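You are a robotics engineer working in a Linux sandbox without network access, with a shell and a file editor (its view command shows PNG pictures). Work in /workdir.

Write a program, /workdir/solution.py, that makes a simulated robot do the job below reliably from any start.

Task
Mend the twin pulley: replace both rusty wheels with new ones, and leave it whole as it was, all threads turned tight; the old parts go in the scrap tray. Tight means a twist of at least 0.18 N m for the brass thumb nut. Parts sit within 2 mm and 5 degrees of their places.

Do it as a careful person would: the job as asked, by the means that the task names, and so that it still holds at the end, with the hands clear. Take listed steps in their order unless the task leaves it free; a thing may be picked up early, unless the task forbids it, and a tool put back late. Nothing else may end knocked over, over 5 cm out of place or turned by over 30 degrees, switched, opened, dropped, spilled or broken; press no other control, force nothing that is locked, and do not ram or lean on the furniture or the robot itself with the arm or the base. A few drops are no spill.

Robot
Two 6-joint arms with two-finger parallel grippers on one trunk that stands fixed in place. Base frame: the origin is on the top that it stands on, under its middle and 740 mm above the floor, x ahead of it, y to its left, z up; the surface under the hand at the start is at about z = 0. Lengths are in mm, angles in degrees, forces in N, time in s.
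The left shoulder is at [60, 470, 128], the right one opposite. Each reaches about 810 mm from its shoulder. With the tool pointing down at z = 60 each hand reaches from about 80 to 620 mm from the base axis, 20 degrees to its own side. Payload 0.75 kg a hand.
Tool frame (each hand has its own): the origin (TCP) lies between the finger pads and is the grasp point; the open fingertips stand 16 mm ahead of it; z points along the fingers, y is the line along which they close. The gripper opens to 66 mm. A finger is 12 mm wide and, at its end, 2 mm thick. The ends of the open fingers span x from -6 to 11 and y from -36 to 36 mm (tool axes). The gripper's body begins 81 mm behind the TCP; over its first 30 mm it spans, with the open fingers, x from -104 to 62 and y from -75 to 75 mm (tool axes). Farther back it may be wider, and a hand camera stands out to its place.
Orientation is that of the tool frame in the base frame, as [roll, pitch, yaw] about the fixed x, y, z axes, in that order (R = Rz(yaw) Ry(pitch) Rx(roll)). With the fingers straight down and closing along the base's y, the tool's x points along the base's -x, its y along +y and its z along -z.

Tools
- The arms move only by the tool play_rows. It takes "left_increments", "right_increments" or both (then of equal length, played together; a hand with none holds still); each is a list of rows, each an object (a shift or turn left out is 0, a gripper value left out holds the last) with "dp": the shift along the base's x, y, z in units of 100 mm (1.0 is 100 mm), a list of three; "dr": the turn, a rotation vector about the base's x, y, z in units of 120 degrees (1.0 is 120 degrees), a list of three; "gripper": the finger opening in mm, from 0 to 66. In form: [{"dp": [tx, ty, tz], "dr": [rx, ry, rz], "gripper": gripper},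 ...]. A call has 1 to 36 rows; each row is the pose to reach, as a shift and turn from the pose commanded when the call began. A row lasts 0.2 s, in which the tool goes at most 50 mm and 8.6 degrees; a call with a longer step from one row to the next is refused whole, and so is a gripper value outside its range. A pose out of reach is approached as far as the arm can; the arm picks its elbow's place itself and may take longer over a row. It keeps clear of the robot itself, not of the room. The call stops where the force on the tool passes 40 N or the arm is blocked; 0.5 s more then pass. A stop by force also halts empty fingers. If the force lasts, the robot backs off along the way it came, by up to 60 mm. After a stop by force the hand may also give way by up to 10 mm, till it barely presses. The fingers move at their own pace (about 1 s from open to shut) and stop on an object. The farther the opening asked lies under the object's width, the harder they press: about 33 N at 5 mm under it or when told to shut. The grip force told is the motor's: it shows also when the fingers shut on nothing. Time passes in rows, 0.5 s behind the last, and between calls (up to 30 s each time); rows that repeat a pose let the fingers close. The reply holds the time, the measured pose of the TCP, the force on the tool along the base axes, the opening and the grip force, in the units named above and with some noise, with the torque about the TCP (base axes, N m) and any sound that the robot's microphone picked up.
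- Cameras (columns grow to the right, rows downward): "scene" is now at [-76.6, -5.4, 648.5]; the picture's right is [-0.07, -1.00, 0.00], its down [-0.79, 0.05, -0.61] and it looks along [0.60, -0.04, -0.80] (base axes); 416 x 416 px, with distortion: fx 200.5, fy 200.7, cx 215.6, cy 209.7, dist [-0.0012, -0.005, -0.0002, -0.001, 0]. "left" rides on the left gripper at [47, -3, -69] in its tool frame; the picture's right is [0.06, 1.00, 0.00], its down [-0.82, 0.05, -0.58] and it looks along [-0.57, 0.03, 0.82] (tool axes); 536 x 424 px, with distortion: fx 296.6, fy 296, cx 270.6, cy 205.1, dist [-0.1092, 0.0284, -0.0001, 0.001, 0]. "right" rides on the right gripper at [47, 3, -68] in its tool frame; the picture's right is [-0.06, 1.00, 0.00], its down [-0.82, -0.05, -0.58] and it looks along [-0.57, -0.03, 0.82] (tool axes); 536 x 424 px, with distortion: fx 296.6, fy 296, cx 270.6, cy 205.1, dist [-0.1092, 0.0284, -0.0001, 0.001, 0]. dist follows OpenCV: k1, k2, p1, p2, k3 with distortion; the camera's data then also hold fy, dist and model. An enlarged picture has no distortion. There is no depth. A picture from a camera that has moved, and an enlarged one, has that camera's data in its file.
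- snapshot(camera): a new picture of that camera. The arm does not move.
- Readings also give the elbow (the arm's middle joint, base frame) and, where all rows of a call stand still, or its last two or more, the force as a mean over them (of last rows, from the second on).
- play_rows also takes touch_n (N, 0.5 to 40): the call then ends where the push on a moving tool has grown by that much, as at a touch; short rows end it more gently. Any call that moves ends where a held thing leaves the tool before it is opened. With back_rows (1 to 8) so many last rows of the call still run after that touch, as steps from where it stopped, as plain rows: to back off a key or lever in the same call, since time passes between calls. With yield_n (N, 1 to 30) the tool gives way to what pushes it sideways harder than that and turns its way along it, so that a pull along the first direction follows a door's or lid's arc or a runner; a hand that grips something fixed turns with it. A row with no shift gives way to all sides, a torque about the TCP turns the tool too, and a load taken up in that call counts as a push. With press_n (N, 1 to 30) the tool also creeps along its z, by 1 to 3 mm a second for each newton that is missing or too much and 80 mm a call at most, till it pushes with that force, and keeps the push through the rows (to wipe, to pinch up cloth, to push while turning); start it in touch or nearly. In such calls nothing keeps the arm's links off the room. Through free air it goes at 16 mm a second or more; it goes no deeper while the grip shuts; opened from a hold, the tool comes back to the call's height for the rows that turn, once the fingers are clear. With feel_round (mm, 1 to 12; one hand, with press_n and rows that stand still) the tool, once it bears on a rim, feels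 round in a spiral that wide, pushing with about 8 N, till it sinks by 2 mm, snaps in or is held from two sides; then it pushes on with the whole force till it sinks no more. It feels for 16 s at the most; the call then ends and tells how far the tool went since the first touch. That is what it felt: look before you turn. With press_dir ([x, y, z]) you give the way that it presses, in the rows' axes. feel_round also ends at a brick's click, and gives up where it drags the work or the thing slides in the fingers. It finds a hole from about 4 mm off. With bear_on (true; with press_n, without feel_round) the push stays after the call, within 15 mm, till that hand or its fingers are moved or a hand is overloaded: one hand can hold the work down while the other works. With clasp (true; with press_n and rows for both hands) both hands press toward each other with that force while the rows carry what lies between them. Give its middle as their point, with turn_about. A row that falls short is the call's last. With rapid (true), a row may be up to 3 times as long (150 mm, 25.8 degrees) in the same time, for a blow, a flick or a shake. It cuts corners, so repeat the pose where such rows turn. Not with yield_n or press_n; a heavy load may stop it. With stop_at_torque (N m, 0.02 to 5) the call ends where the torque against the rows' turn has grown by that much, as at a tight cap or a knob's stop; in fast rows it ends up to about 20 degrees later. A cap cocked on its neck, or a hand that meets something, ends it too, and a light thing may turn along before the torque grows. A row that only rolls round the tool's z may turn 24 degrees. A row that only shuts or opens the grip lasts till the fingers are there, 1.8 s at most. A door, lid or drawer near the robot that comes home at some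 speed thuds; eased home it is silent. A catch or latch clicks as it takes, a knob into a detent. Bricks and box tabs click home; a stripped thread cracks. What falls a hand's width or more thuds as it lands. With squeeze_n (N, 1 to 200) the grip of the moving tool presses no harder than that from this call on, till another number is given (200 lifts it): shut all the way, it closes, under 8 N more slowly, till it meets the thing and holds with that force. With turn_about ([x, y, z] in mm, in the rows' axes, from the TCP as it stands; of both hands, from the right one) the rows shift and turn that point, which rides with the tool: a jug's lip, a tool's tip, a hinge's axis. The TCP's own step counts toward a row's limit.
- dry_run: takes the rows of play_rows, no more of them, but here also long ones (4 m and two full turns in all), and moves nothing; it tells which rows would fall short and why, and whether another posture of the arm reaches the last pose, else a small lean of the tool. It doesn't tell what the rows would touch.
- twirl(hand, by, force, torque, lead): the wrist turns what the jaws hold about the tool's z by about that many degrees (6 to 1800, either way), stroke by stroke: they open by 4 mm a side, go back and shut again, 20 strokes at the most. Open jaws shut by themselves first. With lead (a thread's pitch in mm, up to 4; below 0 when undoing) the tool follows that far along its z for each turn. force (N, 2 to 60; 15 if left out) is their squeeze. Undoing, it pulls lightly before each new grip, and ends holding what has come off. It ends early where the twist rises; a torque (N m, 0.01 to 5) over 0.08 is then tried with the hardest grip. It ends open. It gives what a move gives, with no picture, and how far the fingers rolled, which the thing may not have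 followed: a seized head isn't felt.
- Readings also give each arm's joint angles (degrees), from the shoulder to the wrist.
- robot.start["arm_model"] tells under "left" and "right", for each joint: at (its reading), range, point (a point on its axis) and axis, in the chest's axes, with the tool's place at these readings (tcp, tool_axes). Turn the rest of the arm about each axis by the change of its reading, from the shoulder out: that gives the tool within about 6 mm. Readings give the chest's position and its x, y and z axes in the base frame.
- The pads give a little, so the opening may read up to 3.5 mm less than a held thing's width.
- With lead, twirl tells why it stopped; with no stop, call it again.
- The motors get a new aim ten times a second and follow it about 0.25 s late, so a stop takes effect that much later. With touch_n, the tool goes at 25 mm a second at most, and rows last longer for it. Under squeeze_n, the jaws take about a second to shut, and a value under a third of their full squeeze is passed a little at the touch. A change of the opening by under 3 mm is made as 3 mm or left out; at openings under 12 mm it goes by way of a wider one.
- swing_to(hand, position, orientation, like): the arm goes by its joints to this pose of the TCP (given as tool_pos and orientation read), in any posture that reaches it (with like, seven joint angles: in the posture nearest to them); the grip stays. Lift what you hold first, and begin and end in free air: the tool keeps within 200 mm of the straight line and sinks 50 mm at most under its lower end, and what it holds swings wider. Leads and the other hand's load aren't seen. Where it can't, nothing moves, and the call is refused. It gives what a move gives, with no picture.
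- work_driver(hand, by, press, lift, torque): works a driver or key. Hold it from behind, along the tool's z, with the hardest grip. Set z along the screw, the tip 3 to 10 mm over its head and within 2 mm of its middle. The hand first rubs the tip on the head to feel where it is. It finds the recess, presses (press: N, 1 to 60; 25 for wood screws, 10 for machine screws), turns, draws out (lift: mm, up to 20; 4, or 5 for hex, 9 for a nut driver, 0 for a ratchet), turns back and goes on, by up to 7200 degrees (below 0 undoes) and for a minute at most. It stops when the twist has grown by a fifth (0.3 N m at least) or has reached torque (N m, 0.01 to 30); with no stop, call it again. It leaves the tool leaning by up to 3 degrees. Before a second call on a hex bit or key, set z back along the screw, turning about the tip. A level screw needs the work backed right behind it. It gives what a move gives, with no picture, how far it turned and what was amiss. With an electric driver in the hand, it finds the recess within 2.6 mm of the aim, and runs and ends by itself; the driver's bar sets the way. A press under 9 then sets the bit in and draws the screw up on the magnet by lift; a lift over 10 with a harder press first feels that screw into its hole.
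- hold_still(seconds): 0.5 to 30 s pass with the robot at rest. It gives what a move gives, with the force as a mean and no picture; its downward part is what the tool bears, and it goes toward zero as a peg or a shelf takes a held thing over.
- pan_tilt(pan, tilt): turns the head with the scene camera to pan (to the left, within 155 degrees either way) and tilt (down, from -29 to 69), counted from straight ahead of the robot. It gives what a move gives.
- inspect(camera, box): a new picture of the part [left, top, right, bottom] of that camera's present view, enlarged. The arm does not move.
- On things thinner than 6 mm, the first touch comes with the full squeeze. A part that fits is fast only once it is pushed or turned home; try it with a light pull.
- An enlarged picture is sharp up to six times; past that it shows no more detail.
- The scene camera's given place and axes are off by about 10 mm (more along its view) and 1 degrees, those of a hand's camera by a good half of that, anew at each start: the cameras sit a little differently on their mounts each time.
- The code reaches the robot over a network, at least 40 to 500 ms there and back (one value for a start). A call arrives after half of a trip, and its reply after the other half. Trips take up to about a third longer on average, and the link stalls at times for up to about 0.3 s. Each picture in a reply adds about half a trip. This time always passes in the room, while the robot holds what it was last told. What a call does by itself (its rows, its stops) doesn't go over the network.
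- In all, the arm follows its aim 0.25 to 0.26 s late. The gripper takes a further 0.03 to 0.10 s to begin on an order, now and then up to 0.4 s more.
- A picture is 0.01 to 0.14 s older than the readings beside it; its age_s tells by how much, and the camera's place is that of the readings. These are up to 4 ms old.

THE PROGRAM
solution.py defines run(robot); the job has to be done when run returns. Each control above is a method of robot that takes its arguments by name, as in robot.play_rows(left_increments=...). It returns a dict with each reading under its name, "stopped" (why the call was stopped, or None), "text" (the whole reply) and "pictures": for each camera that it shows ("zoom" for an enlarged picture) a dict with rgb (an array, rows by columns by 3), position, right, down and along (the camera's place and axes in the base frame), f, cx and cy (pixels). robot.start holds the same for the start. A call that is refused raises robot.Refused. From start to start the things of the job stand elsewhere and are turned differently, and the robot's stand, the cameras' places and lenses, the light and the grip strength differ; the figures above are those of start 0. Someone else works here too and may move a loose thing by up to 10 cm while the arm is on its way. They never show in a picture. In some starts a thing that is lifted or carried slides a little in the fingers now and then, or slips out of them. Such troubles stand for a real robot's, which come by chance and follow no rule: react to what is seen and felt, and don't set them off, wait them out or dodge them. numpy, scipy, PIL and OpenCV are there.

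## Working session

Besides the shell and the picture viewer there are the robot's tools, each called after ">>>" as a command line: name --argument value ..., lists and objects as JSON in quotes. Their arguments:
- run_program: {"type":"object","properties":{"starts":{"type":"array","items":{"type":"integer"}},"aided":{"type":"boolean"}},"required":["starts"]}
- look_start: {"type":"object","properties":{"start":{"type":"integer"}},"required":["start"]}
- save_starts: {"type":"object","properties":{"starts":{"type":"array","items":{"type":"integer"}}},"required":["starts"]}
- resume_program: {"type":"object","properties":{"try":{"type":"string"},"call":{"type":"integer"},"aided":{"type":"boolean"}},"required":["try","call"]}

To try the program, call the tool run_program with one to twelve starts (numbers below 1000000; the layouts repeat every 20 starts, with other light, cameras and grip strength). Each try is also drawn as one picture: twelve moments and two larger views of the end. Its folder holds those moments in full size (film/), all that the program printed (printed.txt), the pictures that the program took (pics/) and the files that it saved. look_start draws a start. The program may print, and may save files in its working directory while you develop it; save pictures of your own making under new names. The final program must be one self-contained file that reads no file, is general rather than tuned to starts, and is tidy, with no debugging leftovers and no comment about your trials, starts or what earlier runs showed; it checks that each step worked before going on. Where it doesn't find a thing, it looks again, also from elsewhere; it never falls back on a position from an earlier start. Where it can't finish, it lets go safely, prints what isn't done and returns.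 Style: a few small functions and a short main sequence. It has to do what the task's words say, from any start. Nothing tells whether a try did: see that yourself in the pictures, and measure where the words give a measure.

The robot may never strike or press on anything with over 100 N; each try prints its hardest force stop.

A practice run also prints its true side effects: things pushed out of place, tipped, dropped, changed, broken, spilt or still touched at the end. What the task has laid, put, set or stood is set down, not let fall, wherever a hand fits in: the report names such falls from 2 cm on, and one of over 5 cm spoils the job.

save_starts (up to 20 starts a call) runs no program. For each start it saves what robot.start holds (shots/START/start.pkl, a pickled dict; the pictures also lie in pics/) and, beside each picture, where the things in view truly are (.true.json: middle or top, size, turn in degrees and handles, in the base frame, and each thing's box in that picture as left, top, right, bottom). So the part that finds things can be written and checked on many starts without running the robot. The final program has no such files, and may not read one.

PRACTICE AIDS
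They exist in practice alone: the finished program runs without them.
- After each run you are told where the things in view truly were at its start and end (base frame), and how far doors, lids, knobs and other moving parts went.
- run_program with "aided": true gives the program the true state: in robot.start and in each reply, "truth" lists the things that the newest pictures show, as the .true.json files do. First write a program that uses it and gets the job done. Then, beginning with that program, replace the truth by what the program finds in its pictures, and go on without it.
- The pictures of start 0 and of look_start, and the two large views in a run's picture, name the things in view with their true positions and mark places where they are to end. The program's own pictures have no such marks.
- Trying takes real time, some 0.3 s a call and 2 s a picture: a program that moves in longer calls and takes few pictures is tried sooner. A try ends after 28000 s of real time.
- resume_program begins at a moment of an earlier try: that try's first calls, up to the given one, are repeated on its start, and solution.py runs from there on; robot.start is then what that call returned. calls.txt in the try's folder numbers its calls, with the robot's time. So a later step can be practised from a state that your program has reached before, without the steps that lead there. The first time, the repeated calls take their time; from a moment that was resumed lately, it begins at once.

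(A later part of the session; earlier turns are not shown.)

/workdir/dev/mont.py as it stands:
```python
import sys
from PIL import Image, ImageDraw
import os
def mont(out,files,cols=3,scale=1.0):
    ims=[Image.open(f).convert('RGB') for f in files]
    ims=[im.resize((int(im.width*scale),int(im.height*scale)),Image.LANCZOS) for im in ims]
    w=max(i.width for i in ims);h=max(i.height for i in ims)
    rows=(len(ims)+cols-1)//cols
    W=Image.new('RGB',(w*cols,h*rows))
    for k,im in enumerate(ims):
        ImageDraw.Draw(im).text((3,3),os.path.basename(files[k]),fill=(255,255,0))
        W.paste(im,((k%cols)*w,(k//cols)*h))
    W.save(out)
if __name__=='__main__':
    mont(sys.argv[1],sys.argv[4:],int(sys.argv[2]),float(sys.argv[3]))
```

View /workdir/dev/m.png

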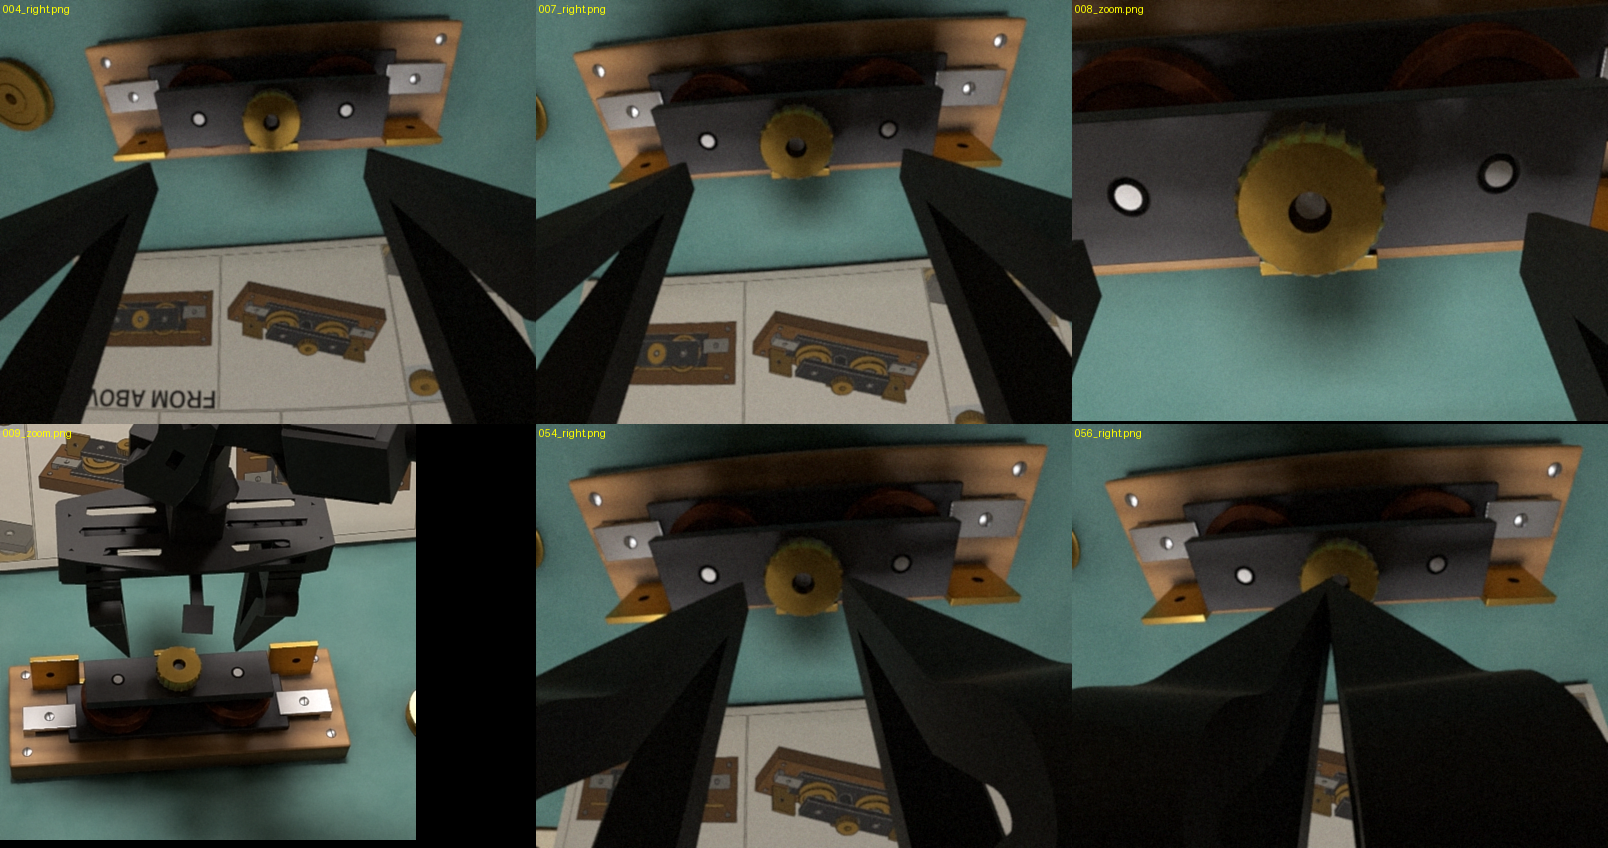

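```bash
cd /workdir; cat > dev/base.py <<'EOF'
import numpy as np, time, pickle
from scipy.spatial.transform import Rotation as Ro
DOWN=np.diag([-1.,1,-1])
def eul(o): return Ro.from_euler('xyz',o,degrees=True).as_matrix()
class Kin:
    def __init__(s,start,h):
        m=start['arm_model'][h]; k=[0,1,3,4,5,6]
        s.q0=np.array(m['at'])[k]; s.pt=np.array(m['point'])[k]+start['chest position']; s.ax=np.array(m['axis'])[k]
        s.ax/=np.linalg.norm(s.ax,axis=1)[:,None]
        s.p=np.array(m['tcp'])+start['chest position']; u,_,v=np.linalg.svd(np.array(m['tool_axes']).T); s.R=u@v
    def fk(s,q):
        R=np.eye(3); t=np.zeros(3); A=[];P=[]
        for j in range(6):
            a=R@s.ax[j]; p=R@s.pt[j]+t; A.append(a);P.append(p)
            Q=Ro.from_rotvec(a*np.radians(q[j]-s.q0[j])).as_matrix()
            R=Q@R; t=Q@(t-p)+p
        p=R@s.p+t; A=np.array(A)
        J=np.r_[np.cross(A,p-np.array(P)).T*np.pi/180,A.T]
        return p,R@s.R,J
    def ik(s,p,R,q):
        q=np.array(q,float)
        for _ in range(30):
            a,B,J=s.fk(q); e=np.r_[p-a,Ro.from_matrix(R@B.T).as_rotvec(degrees=True)]
            d=np.linalg.solve(J,e); q+=d*min(1,15/max(1e-9,abs(d).max()))
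            if abs(d).max()<1e-5: break
        return q
class Dev:
    def __init__(s,robot):
        s.robot=robot; s.r=robot.start; s.log=[]
        s.cmd={h:[np.array(s.r[h+'_tool_pos']),eul(s.r[h+'_orientation'])] for h in('left','right')}
        s.start={k:v for k,v in robot.start.items() if k!='pictures'}
        if 'arm_model' in robot.start: s.kin={h:Kin(robot.start,h) for h in('left','right')}
    def note(s,tag,r):
        s.log.append(dict(tag=tag,cmd={h:[a.copy() for a in v] for h,v in s.cmd.items()},r=r))
        if 'left_tool_pos' in r: s.r=r
        return r
    def q(s,h): return np.array(s.r[h+'_joint angles'])[[0,1,3,4,5,6]]
    def play(s,h,poses,g=None,tag='',**k):
        p0,R0=s.cmd[h]
        rows=[{'dp':list((np.array(p)-p0)/100),'dr':list(Ro.from_matrix(R@R0.T).as_rotvec(degrees=True)/120)} for p,R in poses]
        if g is not None:
            for r in rows: r['gripper']=g
        r=s.robot.play_rows(**{h+'_increments':rows},**k)
        s.cmd[h]=[np.array(poses[-1][0],float),poses[-1][1]]
        return s.note(tag,r)
    def line(s,h,p,R=None,step=30):
        p0,R0=s.cmd[h]; R=R0 if R is None else R
        d=np.array(p,float)-p0; w=Ro.from_matrix(R@R0.T).as_rotvec()
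        n=int(max(1,np.ceil(np.linalg.norm(d)/step),np.ceil(np.degrees(np.linalg.norm(w))/8)))
        return [(p0+d*(i+1)/n,Ro.from_rotvec(w*(i+1)/n).as_matrix()@R0) for i in range(n)]
    def move(s,h,p,R=None,g=None,hold=0,step=30,tag='',**k):
        P=s.line(h,p,R,step)
        return s.play(h,P+[P[-1]]*hold,g,tag,**k)
    def snap(s,c,tag=''): return s.note(tag,s.robot.snapshot(camera=c))
    def zoom(s,c,box,tag=''): return s.note(tag,s.robot.inspect(camera=c,box=[int(b) for b in box]))
    def save(s): pickle.dump(dict(start=s.start,log=s.log),open('log.pkl','wb'))
EOF
cat > dev/e1.py <<'EOF'
def run(robot):
    d=Dev(robot); h='right'
    d.move('left',[300,330,250],DOWN)
    P=np.array([290,-80,150.])
    d.move(h,P+[0,0,60],DOWN)
    d.move(h,P,DOWN,tag='creep')
    for i in range(12): d.move(h,P,tag='creep')
    K=d.kin[h]; q=K.ik(P,DOWN,d.q(h))
    for j in range(6):
        for a in list(np.arange(0.5,3.1,.5))+list(np.arange(2.5,-3.1,-.5))+list(np.arange(-2.5,0.1,.5)):
            qq=q.copy(); qq[j]+=a*(1 if j<3 else 2); p,R,_=K.fk(qq)
            d.play(h,[(p,R)],tag=f'j{j}')
    for k in range(2):
      for off in ([30,0,0],[-30,0,0],[0,30,0],[0,0,30],[0,0,-30]):
        d.move(h,P+off,DOWN); d.move(h,P,DOWN,tag='plain')
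        poses=[]
        for i in range(12):
            a=(-1)**(i//(k+1))*(1-i/12)
            p,R,_=K.fk(q+a*np.array([1.5,2,2,3,3,3])*[1,1,-1,1,1,1]); poses.append((p,R))
        d.play(h,poses+[(P,DOWN)],tag=f'dither{k}')
        d.move(h,P,tag='after')
    d.save()
EOF
cat dev/base.py dev/e1.py > solution.py
```

```text
(no output)
```

>>> run_program --starts '[0]' --aided true

```text
start 0: the program crashed; ended at 160 s after 162 calls; force stops 0; side effects: none; picture: runs/004_start0/film.png
truly, at the start (base frame, mm): new wheel middle [276.0, -268.0, 6.0], turned -166.0 degrees; new wheel middle [141.0, -208.0, 6.0], turned -126.0 degrees; pulley cover plate middle [290.0, -80.0, 53.0], turned -90.0 degrees; brass thumb nut middle [290.0, -80.0, 64.0], turned -90.0 degrees; rusty wheel middle [290.0, -40.0, 34.0], turned -90.0 degrees; rusty wheel middle [290.0, -120.0, 34.0], turned -90.0 degrees; scrap tray top [280.0, 230.0, 4.0], turned -90.0 degrees; leaflet middle [529.0, -85.0, 133.0], turned -88.0 degrees; scrap tray middle [280.0, 230.0, 14.0], turned -90.0 degrees
truly, at the end (base frame, mm): new wheel middle [276.0, -268.0, 6.0], turned -166.0 degrees; new wheel middle [141.0, -208.0, 6.0], turned -126.0 degrees; pulley cover plate middle [290.0, -80.0, 53.0], turned -90.0 degrees; brass thumb nut middle [290.0, -80.0, 64.0], turned -90.0 degrees; rusty wheel middle [290.0, -40.0, 34.0], turned -90.0 degrees; rusty wheel middle [290.0, -120.0, 34.0], turned -90.0 degrees; scrap tray top [280.0, 230.0, 4.0], turned -90.0 degrees; leaflet middle [529.0, -85.0, 133.0], turned -88.0 degrees; scrap tray middle [280.0, 230.0, 14.0], turned -90.0 degrees
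Traceback (most recent call last):
  File "solution.py", line 76, in run
    d.play(h,poses+[(P,DOWN)],tag=f'dither{k}')
    ~~~~~~^^^^^^^^^^^^^^^^^^^^^^^^^^^^^^^^^^^^^
  File "solution.py", line 43, in play
    r=s.robot.play_rows(**{h+'_increments':rows},**k)
Refused: row 2 steps farther than a row can; nothing moved
```

```bash
cd /workdir; cat >> dev/base.py <<'EOF'
def run(robot):
    d=Dev(robot)
    try: main(d,robot)
    finally: d.save()
EOF
sed -i 's/^def run(robot):/def main(d,robot):/; s/d=Dev(robot); h=/h=/; s/\[1.5,2,2,3,3,3\]/[1.2,1.5,1.5,1.5,1.5,1.5]/; s/tag=f.dither{k}.)/tag=f"dither{k}",rapid=True)/' dev/e1.py; cat dev/base.py dev/e1.py > solution.py
```

```text
(no output)
```

>>> run_program --starts '[0]' --aided true

```text
start 0: the program ran to its end; ended at 220 s after 199 calls; force stops 0; side effects: none; picture: runs/005_start0/film.png
truly, at the start (base frame, mm): new wheel middle [276.0, -268.0, 6.0], turned -166.0 degrees; new wheel middle [141.0, -208.0, 6.0], turned -126.0 degrees; pulley cover plate middle [290.0, -80.0, 53.0], turned -90.0 degrees; brass thumb nut middle [290.0, -80.0, 64.0], turned -90.0 degrees; rusty wheel middle [290.0, -40.0, 34.0], turned -90.0 degrees; rusty wheel middle [290.0, -120.0, 34.0], turned -90.0 degrees; scrap tray top [280.0, 230.0, 4.0], turned -90.0 degrees; leaflet middle [529.0, -85.0, 133.0], turned -88.0 degrees; scrap tray middle [280.0, 230.0, 14.0], turned -90.0 degrees
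truly, at the end (base frame, mm): new wheel middle [276.0, -268.0, 6.0], turned -166.0 degrees; new wheel middle [141.0, -208.0, 6.0], turned -126.0 degrees; pulley cover plate middle [290.0, -80.0, 53.0], turned -90.0 degrees; brass thumb nut middle [290.0, -80.0, 64.0], turned -90.0 degrees; rusty wheel middle [290.0, -40.0, 34.0], turned -90.0 degrees; rusty wheel middle [290.0, -120.0, 34.0], turned -90.0 degrees; scrap tray top [280.0, 230.0, 4.0], turned -90.0 degrees; leaflet middle [529.0, -85.0, 133.0], turned -88.0 degrees; scrap tray middle [280.0, 230.0, 14.0], turned -90.0 degrees
```

```bash
cd /workdir; python3 -c "import matplotlib; print(matplotlib.__version__)"; pip list 2>/dev/null | head -30; cat > dev/a1.py <<'EOF'
import sys; sys.path.insert(0,'dev')
from base import *
np.set_printoptions(precision=2,suppress=True,linewidth=200)
L=pickle.load(open(sys.argv[1]+'/log.pkl','rb')); h='right'; K=Kin(L['start'],h)
rows={}
for e in L['log']:
    r=e['r']; q=np.array(r[h+'_joint angles'])[[0,1,3,4,5,6]]
    qc=K.ik(*e['cmd'][h],q); p,R,_=K.fk(q)
    qm=K.ik(np.array(r[h+'_tool_pos']),eul(r[h+'_orientation']),q)
    t=e['tag']
    if t.startswith('j'):
        j=int(t[1]); rows.setdefault(t,[]).append((qc[j],qm[j]))
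    elif t: print(t,r['t'],'perr',np.array(r[h+'_tool_pos'])-e['cmd'][h][0],'qerr',qm-qc)
for t,v in rows.items():
    v=np.array(v); print(t,(v[:,1]-v[:,0]))
EOF
python3 dev/a1.py runs/005_start0
```

```text
creep 6.2 perr [-1.1  0.1  3. ] qerr [ 0.33 -0.45  0.11 -0.47 -0.05  0.3 ]
creep 7.2 perr [-1.2  0.   2.3] qerr [ 0.34 -0.46  0.26 -0.47 -0.19  0.3 ]
creep 8.1 perr [-1.3 -0.1  2. ] qerr [ 0.36 -0.42  0.25 -0.52 -0.14  0.34]
creep 9.1 perr [-1.3 -0.2  1.8] qerr [ 0.36 -0.43  0.31 -0.52 -0.18  0.33]
creep 10.1 perr [-1.6 -0.1  1.7] qerr [ 0.36 -0.4   0.29 -0.44 -0.14  0.32]
creep 11.0 perr [-1.6 -0.1  1.5] qerr [ 0.36 -0.4   0.32 -0.44 -0.17  0.32]
creep 12.0 perr [-1.6 -0.2  1.3] qerr [ 0.38 -0.35  0.28 -0.49 -0.1   0.34]
creep 13.0 perr [-1.6 -0.3  1.1] qerr [ 0.37 -0.36  0.34 -0.49 -0.14  0.34]
creep 13.9 perr [-1.6 -0.3  0.9] qerr [ 0.37 -0.36  0.37 -0.49 -0.18  0.34]
creep 14.9 perr [-1.6 -0.4  0.7] qerr [ 0.36 -0.37  0.43 -0.49 -0.22  0.33]
creep 15.9 perr [-1.6 -0.4  0.6] qerr [ 0.36 -0.37  0.44 -0.49 -0.24  0.33]
creep 16.8 perr [-1.6 -0.4  0.2] qerr [ 0.36 -0.35  0.5  -0.49 -0.31  0.33]
creep 17.8 perr [-1.6 -0.5  0. ] qerr [ 0.38 -0.31  0.47 -0.54 -0.24  0.36]
plain 159.5 perr [ 1.5 -0.7 -9.1] qerr [-0.06  0.98  0.26 -0.34 -0.28 -0.21]
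dither0 162.8 perr [-1.9 -2.2 -8.2] qerr [ 0.27  0.38  1.02 -0.47 -0.39  0.44]
after 163.8 perr [-1.9 -2.2 -8.1] qerr [ 0.29  0.28  1.14 -0.51 -0.56  0.47]
plain 165.8 perr [-4.4 -3.  -2.9] qerr [ 0.48 -0.49  1.3  -0.44 -0.26  0.75]
dither0 169.1 perr [-1.  -1.5 -5.8] qerr [ 0.19  0.29  0.67 -0.41 -0.28  0.15]
after 170.1 perr [-1.  -1.5 -5.8] qerr [ 0.19  0.29  0.67 -0.41 -0.28  0.15]
plain 172.0 perr [ 0.8  2.2 -9.3] qerr [ 0.24  1.38 -0.32 -0.42 -0.15  0.2 ]
dither0 175.4 perr [-1.6 -3.2 -4.9] qerr [ 0.23 -0.    0.95 -0.6  -0.14  0.22]
after 176.3 perr [-1.6 -3.1 -4.9] qerr [ 0.24  0.02  0.93 -0.6  -0.13  0.23]
plain 178.3 perr [-0.5 -1.1 -3.3] qerr [ 0.25  0.02  0.62 -0.6  -0.4   0.24]
dither0 181.6 perr [-3.9 -2.2 -7.3] qerr [ 0.49  0.15  1.19 -0.47 -0.34  0.37]
after 182.6 perr [-3.8 -2.1 -7.1] qerr [ 0.49  0.17  1.12 -0.47 -0.29  0.36]
plain 184.5 perr [ -4.2  -3.  -12.6] qerr [ 0.47  0.41  1.82 -0.45 -0.87  0.34]
dither0 187.9 perr [-2.1 -1.2 -6. ] qerr [ 0.35  0.3   0.7  -0.46 -0.23  0.32]
after 188.9 perr [-2.1 -1.2 -5.9] qerr [ 0.35  0.3   0.69 -0.46 -0.21  0.32]
plain 190.8 perr [ 0.5  0.3 -8. ] qerr [ 0.2   1.1  -0.14 -0.53  0.12 -0.03]
dither1 194.2 perr [-1.9 -2.9 -7.7] qerr [ 0.17  0.22  1.17 -0.34 -0.42  0.22]
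after 195.1 perr [-1.9 -3.  -7.6] qerr [ 0.16  0.19  1.18 -0.34 -0.41  0.21]
plain 197.1 perr [-3.5 -4.2 -3.1] qerr [ 0.31 -0.6   1.51 -0.44 -0.36  0.47]
dither1 200.4 perr [-1.  -1.5 -6.7] qerr [ 0.25  0.19  1.   -0.53 -0.69  0.43]
after 201.4 perr [-1.  -1.5 -6.6] qerr [ 0.25  0.19  0.99 -0.53 -0.67  0.43]
plain 203.3 perr [-1.3  2.3 -9.5] qerr [ 0.55  1.13  0.11 -0.59 -0.42  0.74]
dither1 206.7 perr [-1.6 -1.7 -6.1] qerr [ 0.18  0.03  1.14 -0.26 -0.73 -0.18]
after 207.6 perr [-1.6 -1.7 -6.1] qerr [ 0.18  0.03  1.14 -0.26 -0.73 -0.18]
plain 209.7 perr [-0.7 -1.4 -1.4] qerr [ 0.15 -0.1   0.43 -0.38 -0.08  0.21]
dither1 213.0 perr [-2.4 -3.1 -6.6] qerr [ 0.25  0.06  1.19 -0.42 -0.34  0.21]
after 214.0 perr [-2.4 -3.  -6.4] qerr [ 0.26  0.07  1.13 -0.42 -0.29  0.22]
plain 215.9 perr [ -1.9  -5.3 -12.1] qerr [ 0.04  0.42  1.72 -0.39 -0.5  -0.01]
dither1 219.3 perr [-2.4 -1.3 -4.6] qerr [ 0.35 -0.01  0.9  -0.39 -0.43  0.11]
after 220.2 perr [-2.4 -1.3 -4.6] qerr [ 0.35 -0.01  0.9  -0.39 -0.43  0.11]
j0 [ 0.18 -0.14 -0.19 -0.01 -0.07 -0.05  0.46  0.55  0.52  0.56  0.49  0.59  0.43  0.54  0.58  0.52  0.61  0.35 -0.08 -0.09 -0.1  -0.12 -0.3  -0.07]
j1 [-0.67 -0.88 -0.86 -0.65 -0.84 -0.77 -0.27  0.22  0.67  0.7   0.76  0.7   0.93  0.81  1.05  0.75  0.93  0.9   0.34 -0.14 -0.65 -0.51 -0.71 -0.81]
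j2 [0.66 0.74 1.12 0.6  1.04 0.92 1.48 1.93 1.48 1.93 1.82 1.81 1.85 1.79 1.81 1.79 1.59 1.48 0.84 0.51 1.01 0.5  0.37 0.24]
j3 [-0.62 -0.86 -0.77 -0.88 -0.83 -0.84 -0.21 -0.3  -0.36 -0.21 -0.3  -0.14 -0.14 -0.15 -0.1  -0.16 -0.29 -0.26 -0.67 -0.47 -0.74 -0.79 -0.61 -0.69]
j4 [-0.75 -0.43 -0.9  -0.76 -0.5  -0.98 -0.12 -0.13  0.02 -0.17 -0.05  0.01  0.    0.28  0.25 -0.48 -0.27  0.18 -0.83 -0.42 -0.66 -0.44 -0.83 -0.83]
j5 [-0.16 -0.23 -0.21 -0.2  -0.11 -0.33  0.36  0.44  0.67  0.48  0.66  0.55  0.45  0.43  0.76  0.34  0.56  0.43 -0.35 -0.06  0.04 -0.12 -0.16 -0.02]Traceback (most recent call last):
  File "<string>", line 1, in <module>
    import matplotlib; print(matplotlib.__version__)
    ^^^^^^^^^^^^^^^^^
ModuleNotFoundError: No module named 'matplotlib'
```

```bash
cd /workdir; cat >> dev/base.py <<'EOF'
def rz(a): return Ro.from_euler('z',a,degrees=True).as_matrix()
def ry(a): return Ro.from_euler('y',a,degrees=True).as_matrix()
def rx(a): return Ro.from_euler('x',a,degrees=True).as_matrix()
EOF
cat > dev/e2.py <<'EOF'
def main(d,robot):
    h='right'
    d.move('left',[300,330,250],DOWN)
    P=np.array([290,-80,0.])
    d.move(h,P+[0,0,200],DOWN)
    d.zoom('scene',[194,200,264,262])
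    for p,R in (([-30,0,160],DOWN),([0,0,120],DOWN),([-60,0,90],ry(-30)@DOWN),([0,-60,150],rz(90)@DOWN),([0,-40,110],rz(90)@DOWN),([0,40,110],rz(90)@DOWN),([0,40,110],rz(45)@DOWN),([0,-40,110],rz(-45)@DOWN),([0,-40,110],rz(-90)@DOWN),([0,40,110],rz(-90)@DOWN)):
        d.move(h,P+p,R,hold=2); d.snap(h)
        d.zoom(h,[0,0,268,212]); d.zoom(h,[268,0,536,212])
EOF
cat dev/base.py dev/e2.py > solution.py
```

```text
(no output)
```

>>> run_program --starts '[0]' --aided true

```text
start 0: the program ran to its end; ended at 39 s after 43 calls; force stops 0; side effects: none; picture: runs/006_start0/film.png
truly, at the start (base frame, mm): new wheel middle [276.0, -268.0, 6.0], turned -166.0 degrees; new wheel middle [141.0, -208.0, 6.0], turned -126.0 degrees; pulley cover plate middle [290.0, -80.0, 53.0], turned -90.0 degrees; brass thumb nut middle [290.0, -80.0, 64.0], turned -90.0 degrees; rusty wheel middle [290.0, -40.0, 34.0], turned -90.0 degrees; rusty wheel middle [290.0, -120.0, 34.0], turned -90.0 degrees; scrap tray top [280.0, 230.0, 4.0], turned -90.0 degrees; leaflet middle [529.0, -85.0, 133.0], turned -88.0 degrees; scrap tray middle [280.0, 230.0, 14.0], turned -90.0 degrees
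truly, at the end (base frame, mm): new wheel middle [276.0, -268.0, 6.0], turned -166.0 degrees; new wheel middle [141.0, -208.0, 6.0], turned -126.0 degrees; pulley cover plate middle [290.0, -80.0, 53.0], turned -90.0 degrees; brass thumb nut middle [290.0, -80.0, 64.0], turned -90.0 degrees; rusty wheel middle [290.0, -40.0, 34.0], turned -90.0 degrees; rusty wheel middle [290.0, -120.0, 34.0], turned -90.0 degrees; scrap tray top [280.0, 230.0, 4.0], turned -90.0 degrees; leaflet middle [529.0, -85.0, 133.0], turned -88.0 degrees; scrap tray middle [280.0, 230.0, 14.0], turned -90.0 degrees
```

```bash
cd /workdir; P=runs/006_start0/pics; ls $P | grep png | tr '\n' ' '; python3 dev/mont.py dev/m.png 3 1.0 $(ls $P/*right.png | tail -n +3)
```

```text
000_left.png 000_right.png 000_scene.png 004_zoom.png 006_right.png 007_zoom.png 008_zoom.png 010_right.png 011_zoom.png 013_zoom.png 015_right.png 016_zoom.png 017_zoom.png 020_right.png 021_zoom.png 022_zoom.png 024_right.png 025_zoom.png 026_zoom.png 029_right.png 030_zoom.png 031_zoom.png 033_right.png 034_zoom.png 035_zoom.png 038_right.png 039_zoom.png 040_zoom.png 042_right.png 043_zoom.png 044_zoom.png 047_right.png 048_zoom.png 049_zoom.png 
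```

View /workdir/dev/m.png

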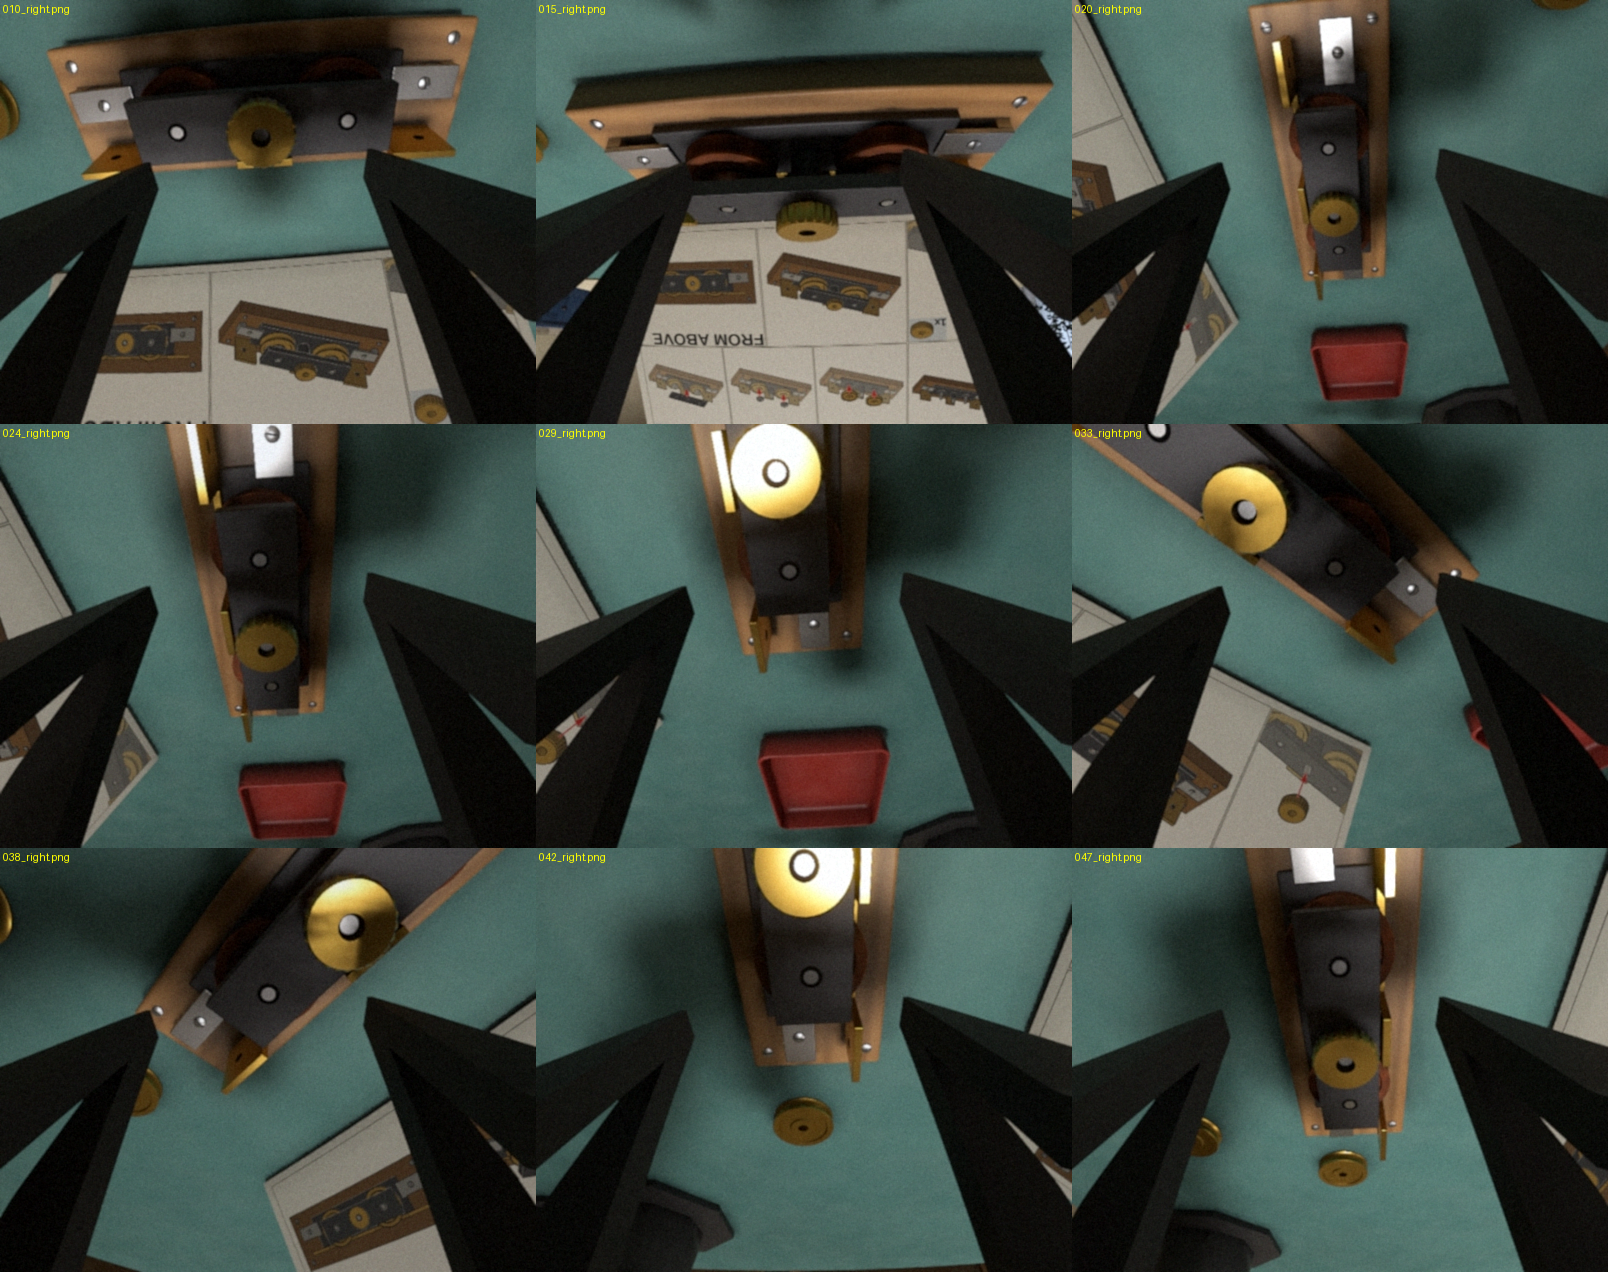

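```bash
cd /workdir; P=runs/006_start0/pics; python3 - <<'EOF'
from PIL import Image
import numpy as np
P='/workdir/runs/006_start0/pics/'
fs=['016','017','021','022','011','013']
W=Image.new('RGB',(536*3,424*2))
pos={'016':(0,0),'017':(536,0),'021':(1072,0),'022':(1072,424),'011':(0,424),'013':(536,424)}
for f in fs:
    a=np.array(Image.open(P+f+'_zoom.png').convert('RGB'))/255.
    W.paste(Image.fromarray((255*a**0.6).astype('uint8')),pos[f])
W.save('/workdir/dev/m.png')
EOF
python3 - <<'EOF'
import json,numpy as np
np.set_printoptions(precision=1,suppress=True)
c=json.load(open('/workdir/runs/002_start10/pics/005_zoom.json'))
def bp(u,v,z):
    u=(u+.5)/2-.5;v=(v+.5)/2-.5
    d=np.array(c['along'])+np.array(c['right'])*(u-c['cx'])/c['f']+np.array(c['down'])*(v-c['cy'])/c['f']
    p=np.array(c['position']); return p+d*(z-p[2])/d[2]
cov=np.array([bp(*p,57) for p in [(208,376),(594,361),(603,452),(212,467)]]); o=cov.mean(0)*[1,1,0]; print(cov-o,o)
for z in (14,16,18):
    print(z,[bp(*p,z)-o for p in [(54,377),(720,349),(753,556),(55,586)]])
print('bottom',[bp(*p,0)-o for p in [(57,610),(746,580)]])
print('screws',[bp(*p,17)-o for p in [(87,393),(91,558),(716,531)]])
print('base',[bp(*p,23)-o for p in [(172,419),(612,403),(630,516),(176,536)]])
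print('clampL',[bp(*p,27)-o for p in [(82,465),(189,461),(191,511),(83,516),(136,487)]])
print('clampR',[bp(*p,27)-o for p in [(608,443),(714,438),(720,487),(612,492),(664,464)]])
print('pins',[bp(*p,57)-o for p in [(279,418),(530,407)]])
print('tabs',[bp(*p,52)-o for p in [(97,367),(198,363),(98,375),(357,356),(442,353),(601,346),(702,341)]])
print('tabfoot',[bp(*p,16)-o for p in [(103,427),(198,424),(686,403)]])
EOF
```

```text
[[ 16.5  61.6  57. ]
 [ 15.6 -62.4  57. ]
 [-16.6 -61.1  57. ]
 [-15.5  61.9  57. ]] [185.3 -78.    0. ]
14 [array([ 41.1, 113.5,  14. ]), array([  40.3, -116.8,   14. ]), array([ -37.2, -116. ,   14. ]), array([-36. , 114.7,  14. ])]
16 [array([ 40.1, 113.4,  16. ]), array([  39.2, -116.1,   16. ]), array([ -37.9, -115.4,   16. ]), array([-36.8, 114.5,  16. ])]
18 [array([ 39.1, 113.2,  18. ]), array([  38.2, -115.5,   18. ]), array([ -38.7, -114.8,   18. ]), array([-37.6, 114.4,  18. ])]
bottom [array([-39.1, 115.1,   0. ]), array([ -40.2, -116.6,    0. ])]
screws [array([ 32.9, 102.2,  17. ]), array([-27.9, 102.4,  17. ]), array([ -28.8, -104.3,   17. ])]
base [array([18.6, 73.7, 23. ]), array([ 17. , -74.6,  23. ]), array([-24.5, -75.1,  23. ]), array([-24.1,  74.2,  23. ])]
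clampL [array([  1.2, 104.1,  27. ]), array([ 0.9, 68.7, 27. ]), array([-17.1,  68.9,  27. ]), array([-17.1, 104.2,  27. ]), array([-7.6, 86.6, 27. ])]
clampR [array([  0.4, -70.3,  27. ]), array([   0.4, -105.7,   27. ]), array([ -17.4, -105. ,   27. ]), array([-17.4, -69.4,  27. ]), array([ -8.2, -87.8,  27. ])]
pins [array([ 0.5, 39.9, 57. ]), array([  0.3, -40. ,  57. ])]
tabs [array([24.2, 97.1, 52. ]), array([24. , 64.5, 52. ]), array([21.3, 96.9, 52. ]), array([23.9, 12.9, 52. ]), array([ 23.6, -14.7,  52. ]), array([ 23.6, -66.5,  52. ]), array([ 23.7, -99.6,  52. ])]
tabfoot [array([20.2, 97.2, 16. ]), array([19.7, 64.9, 16. ]), array([  19.2, -101.4,   16. ])]
```

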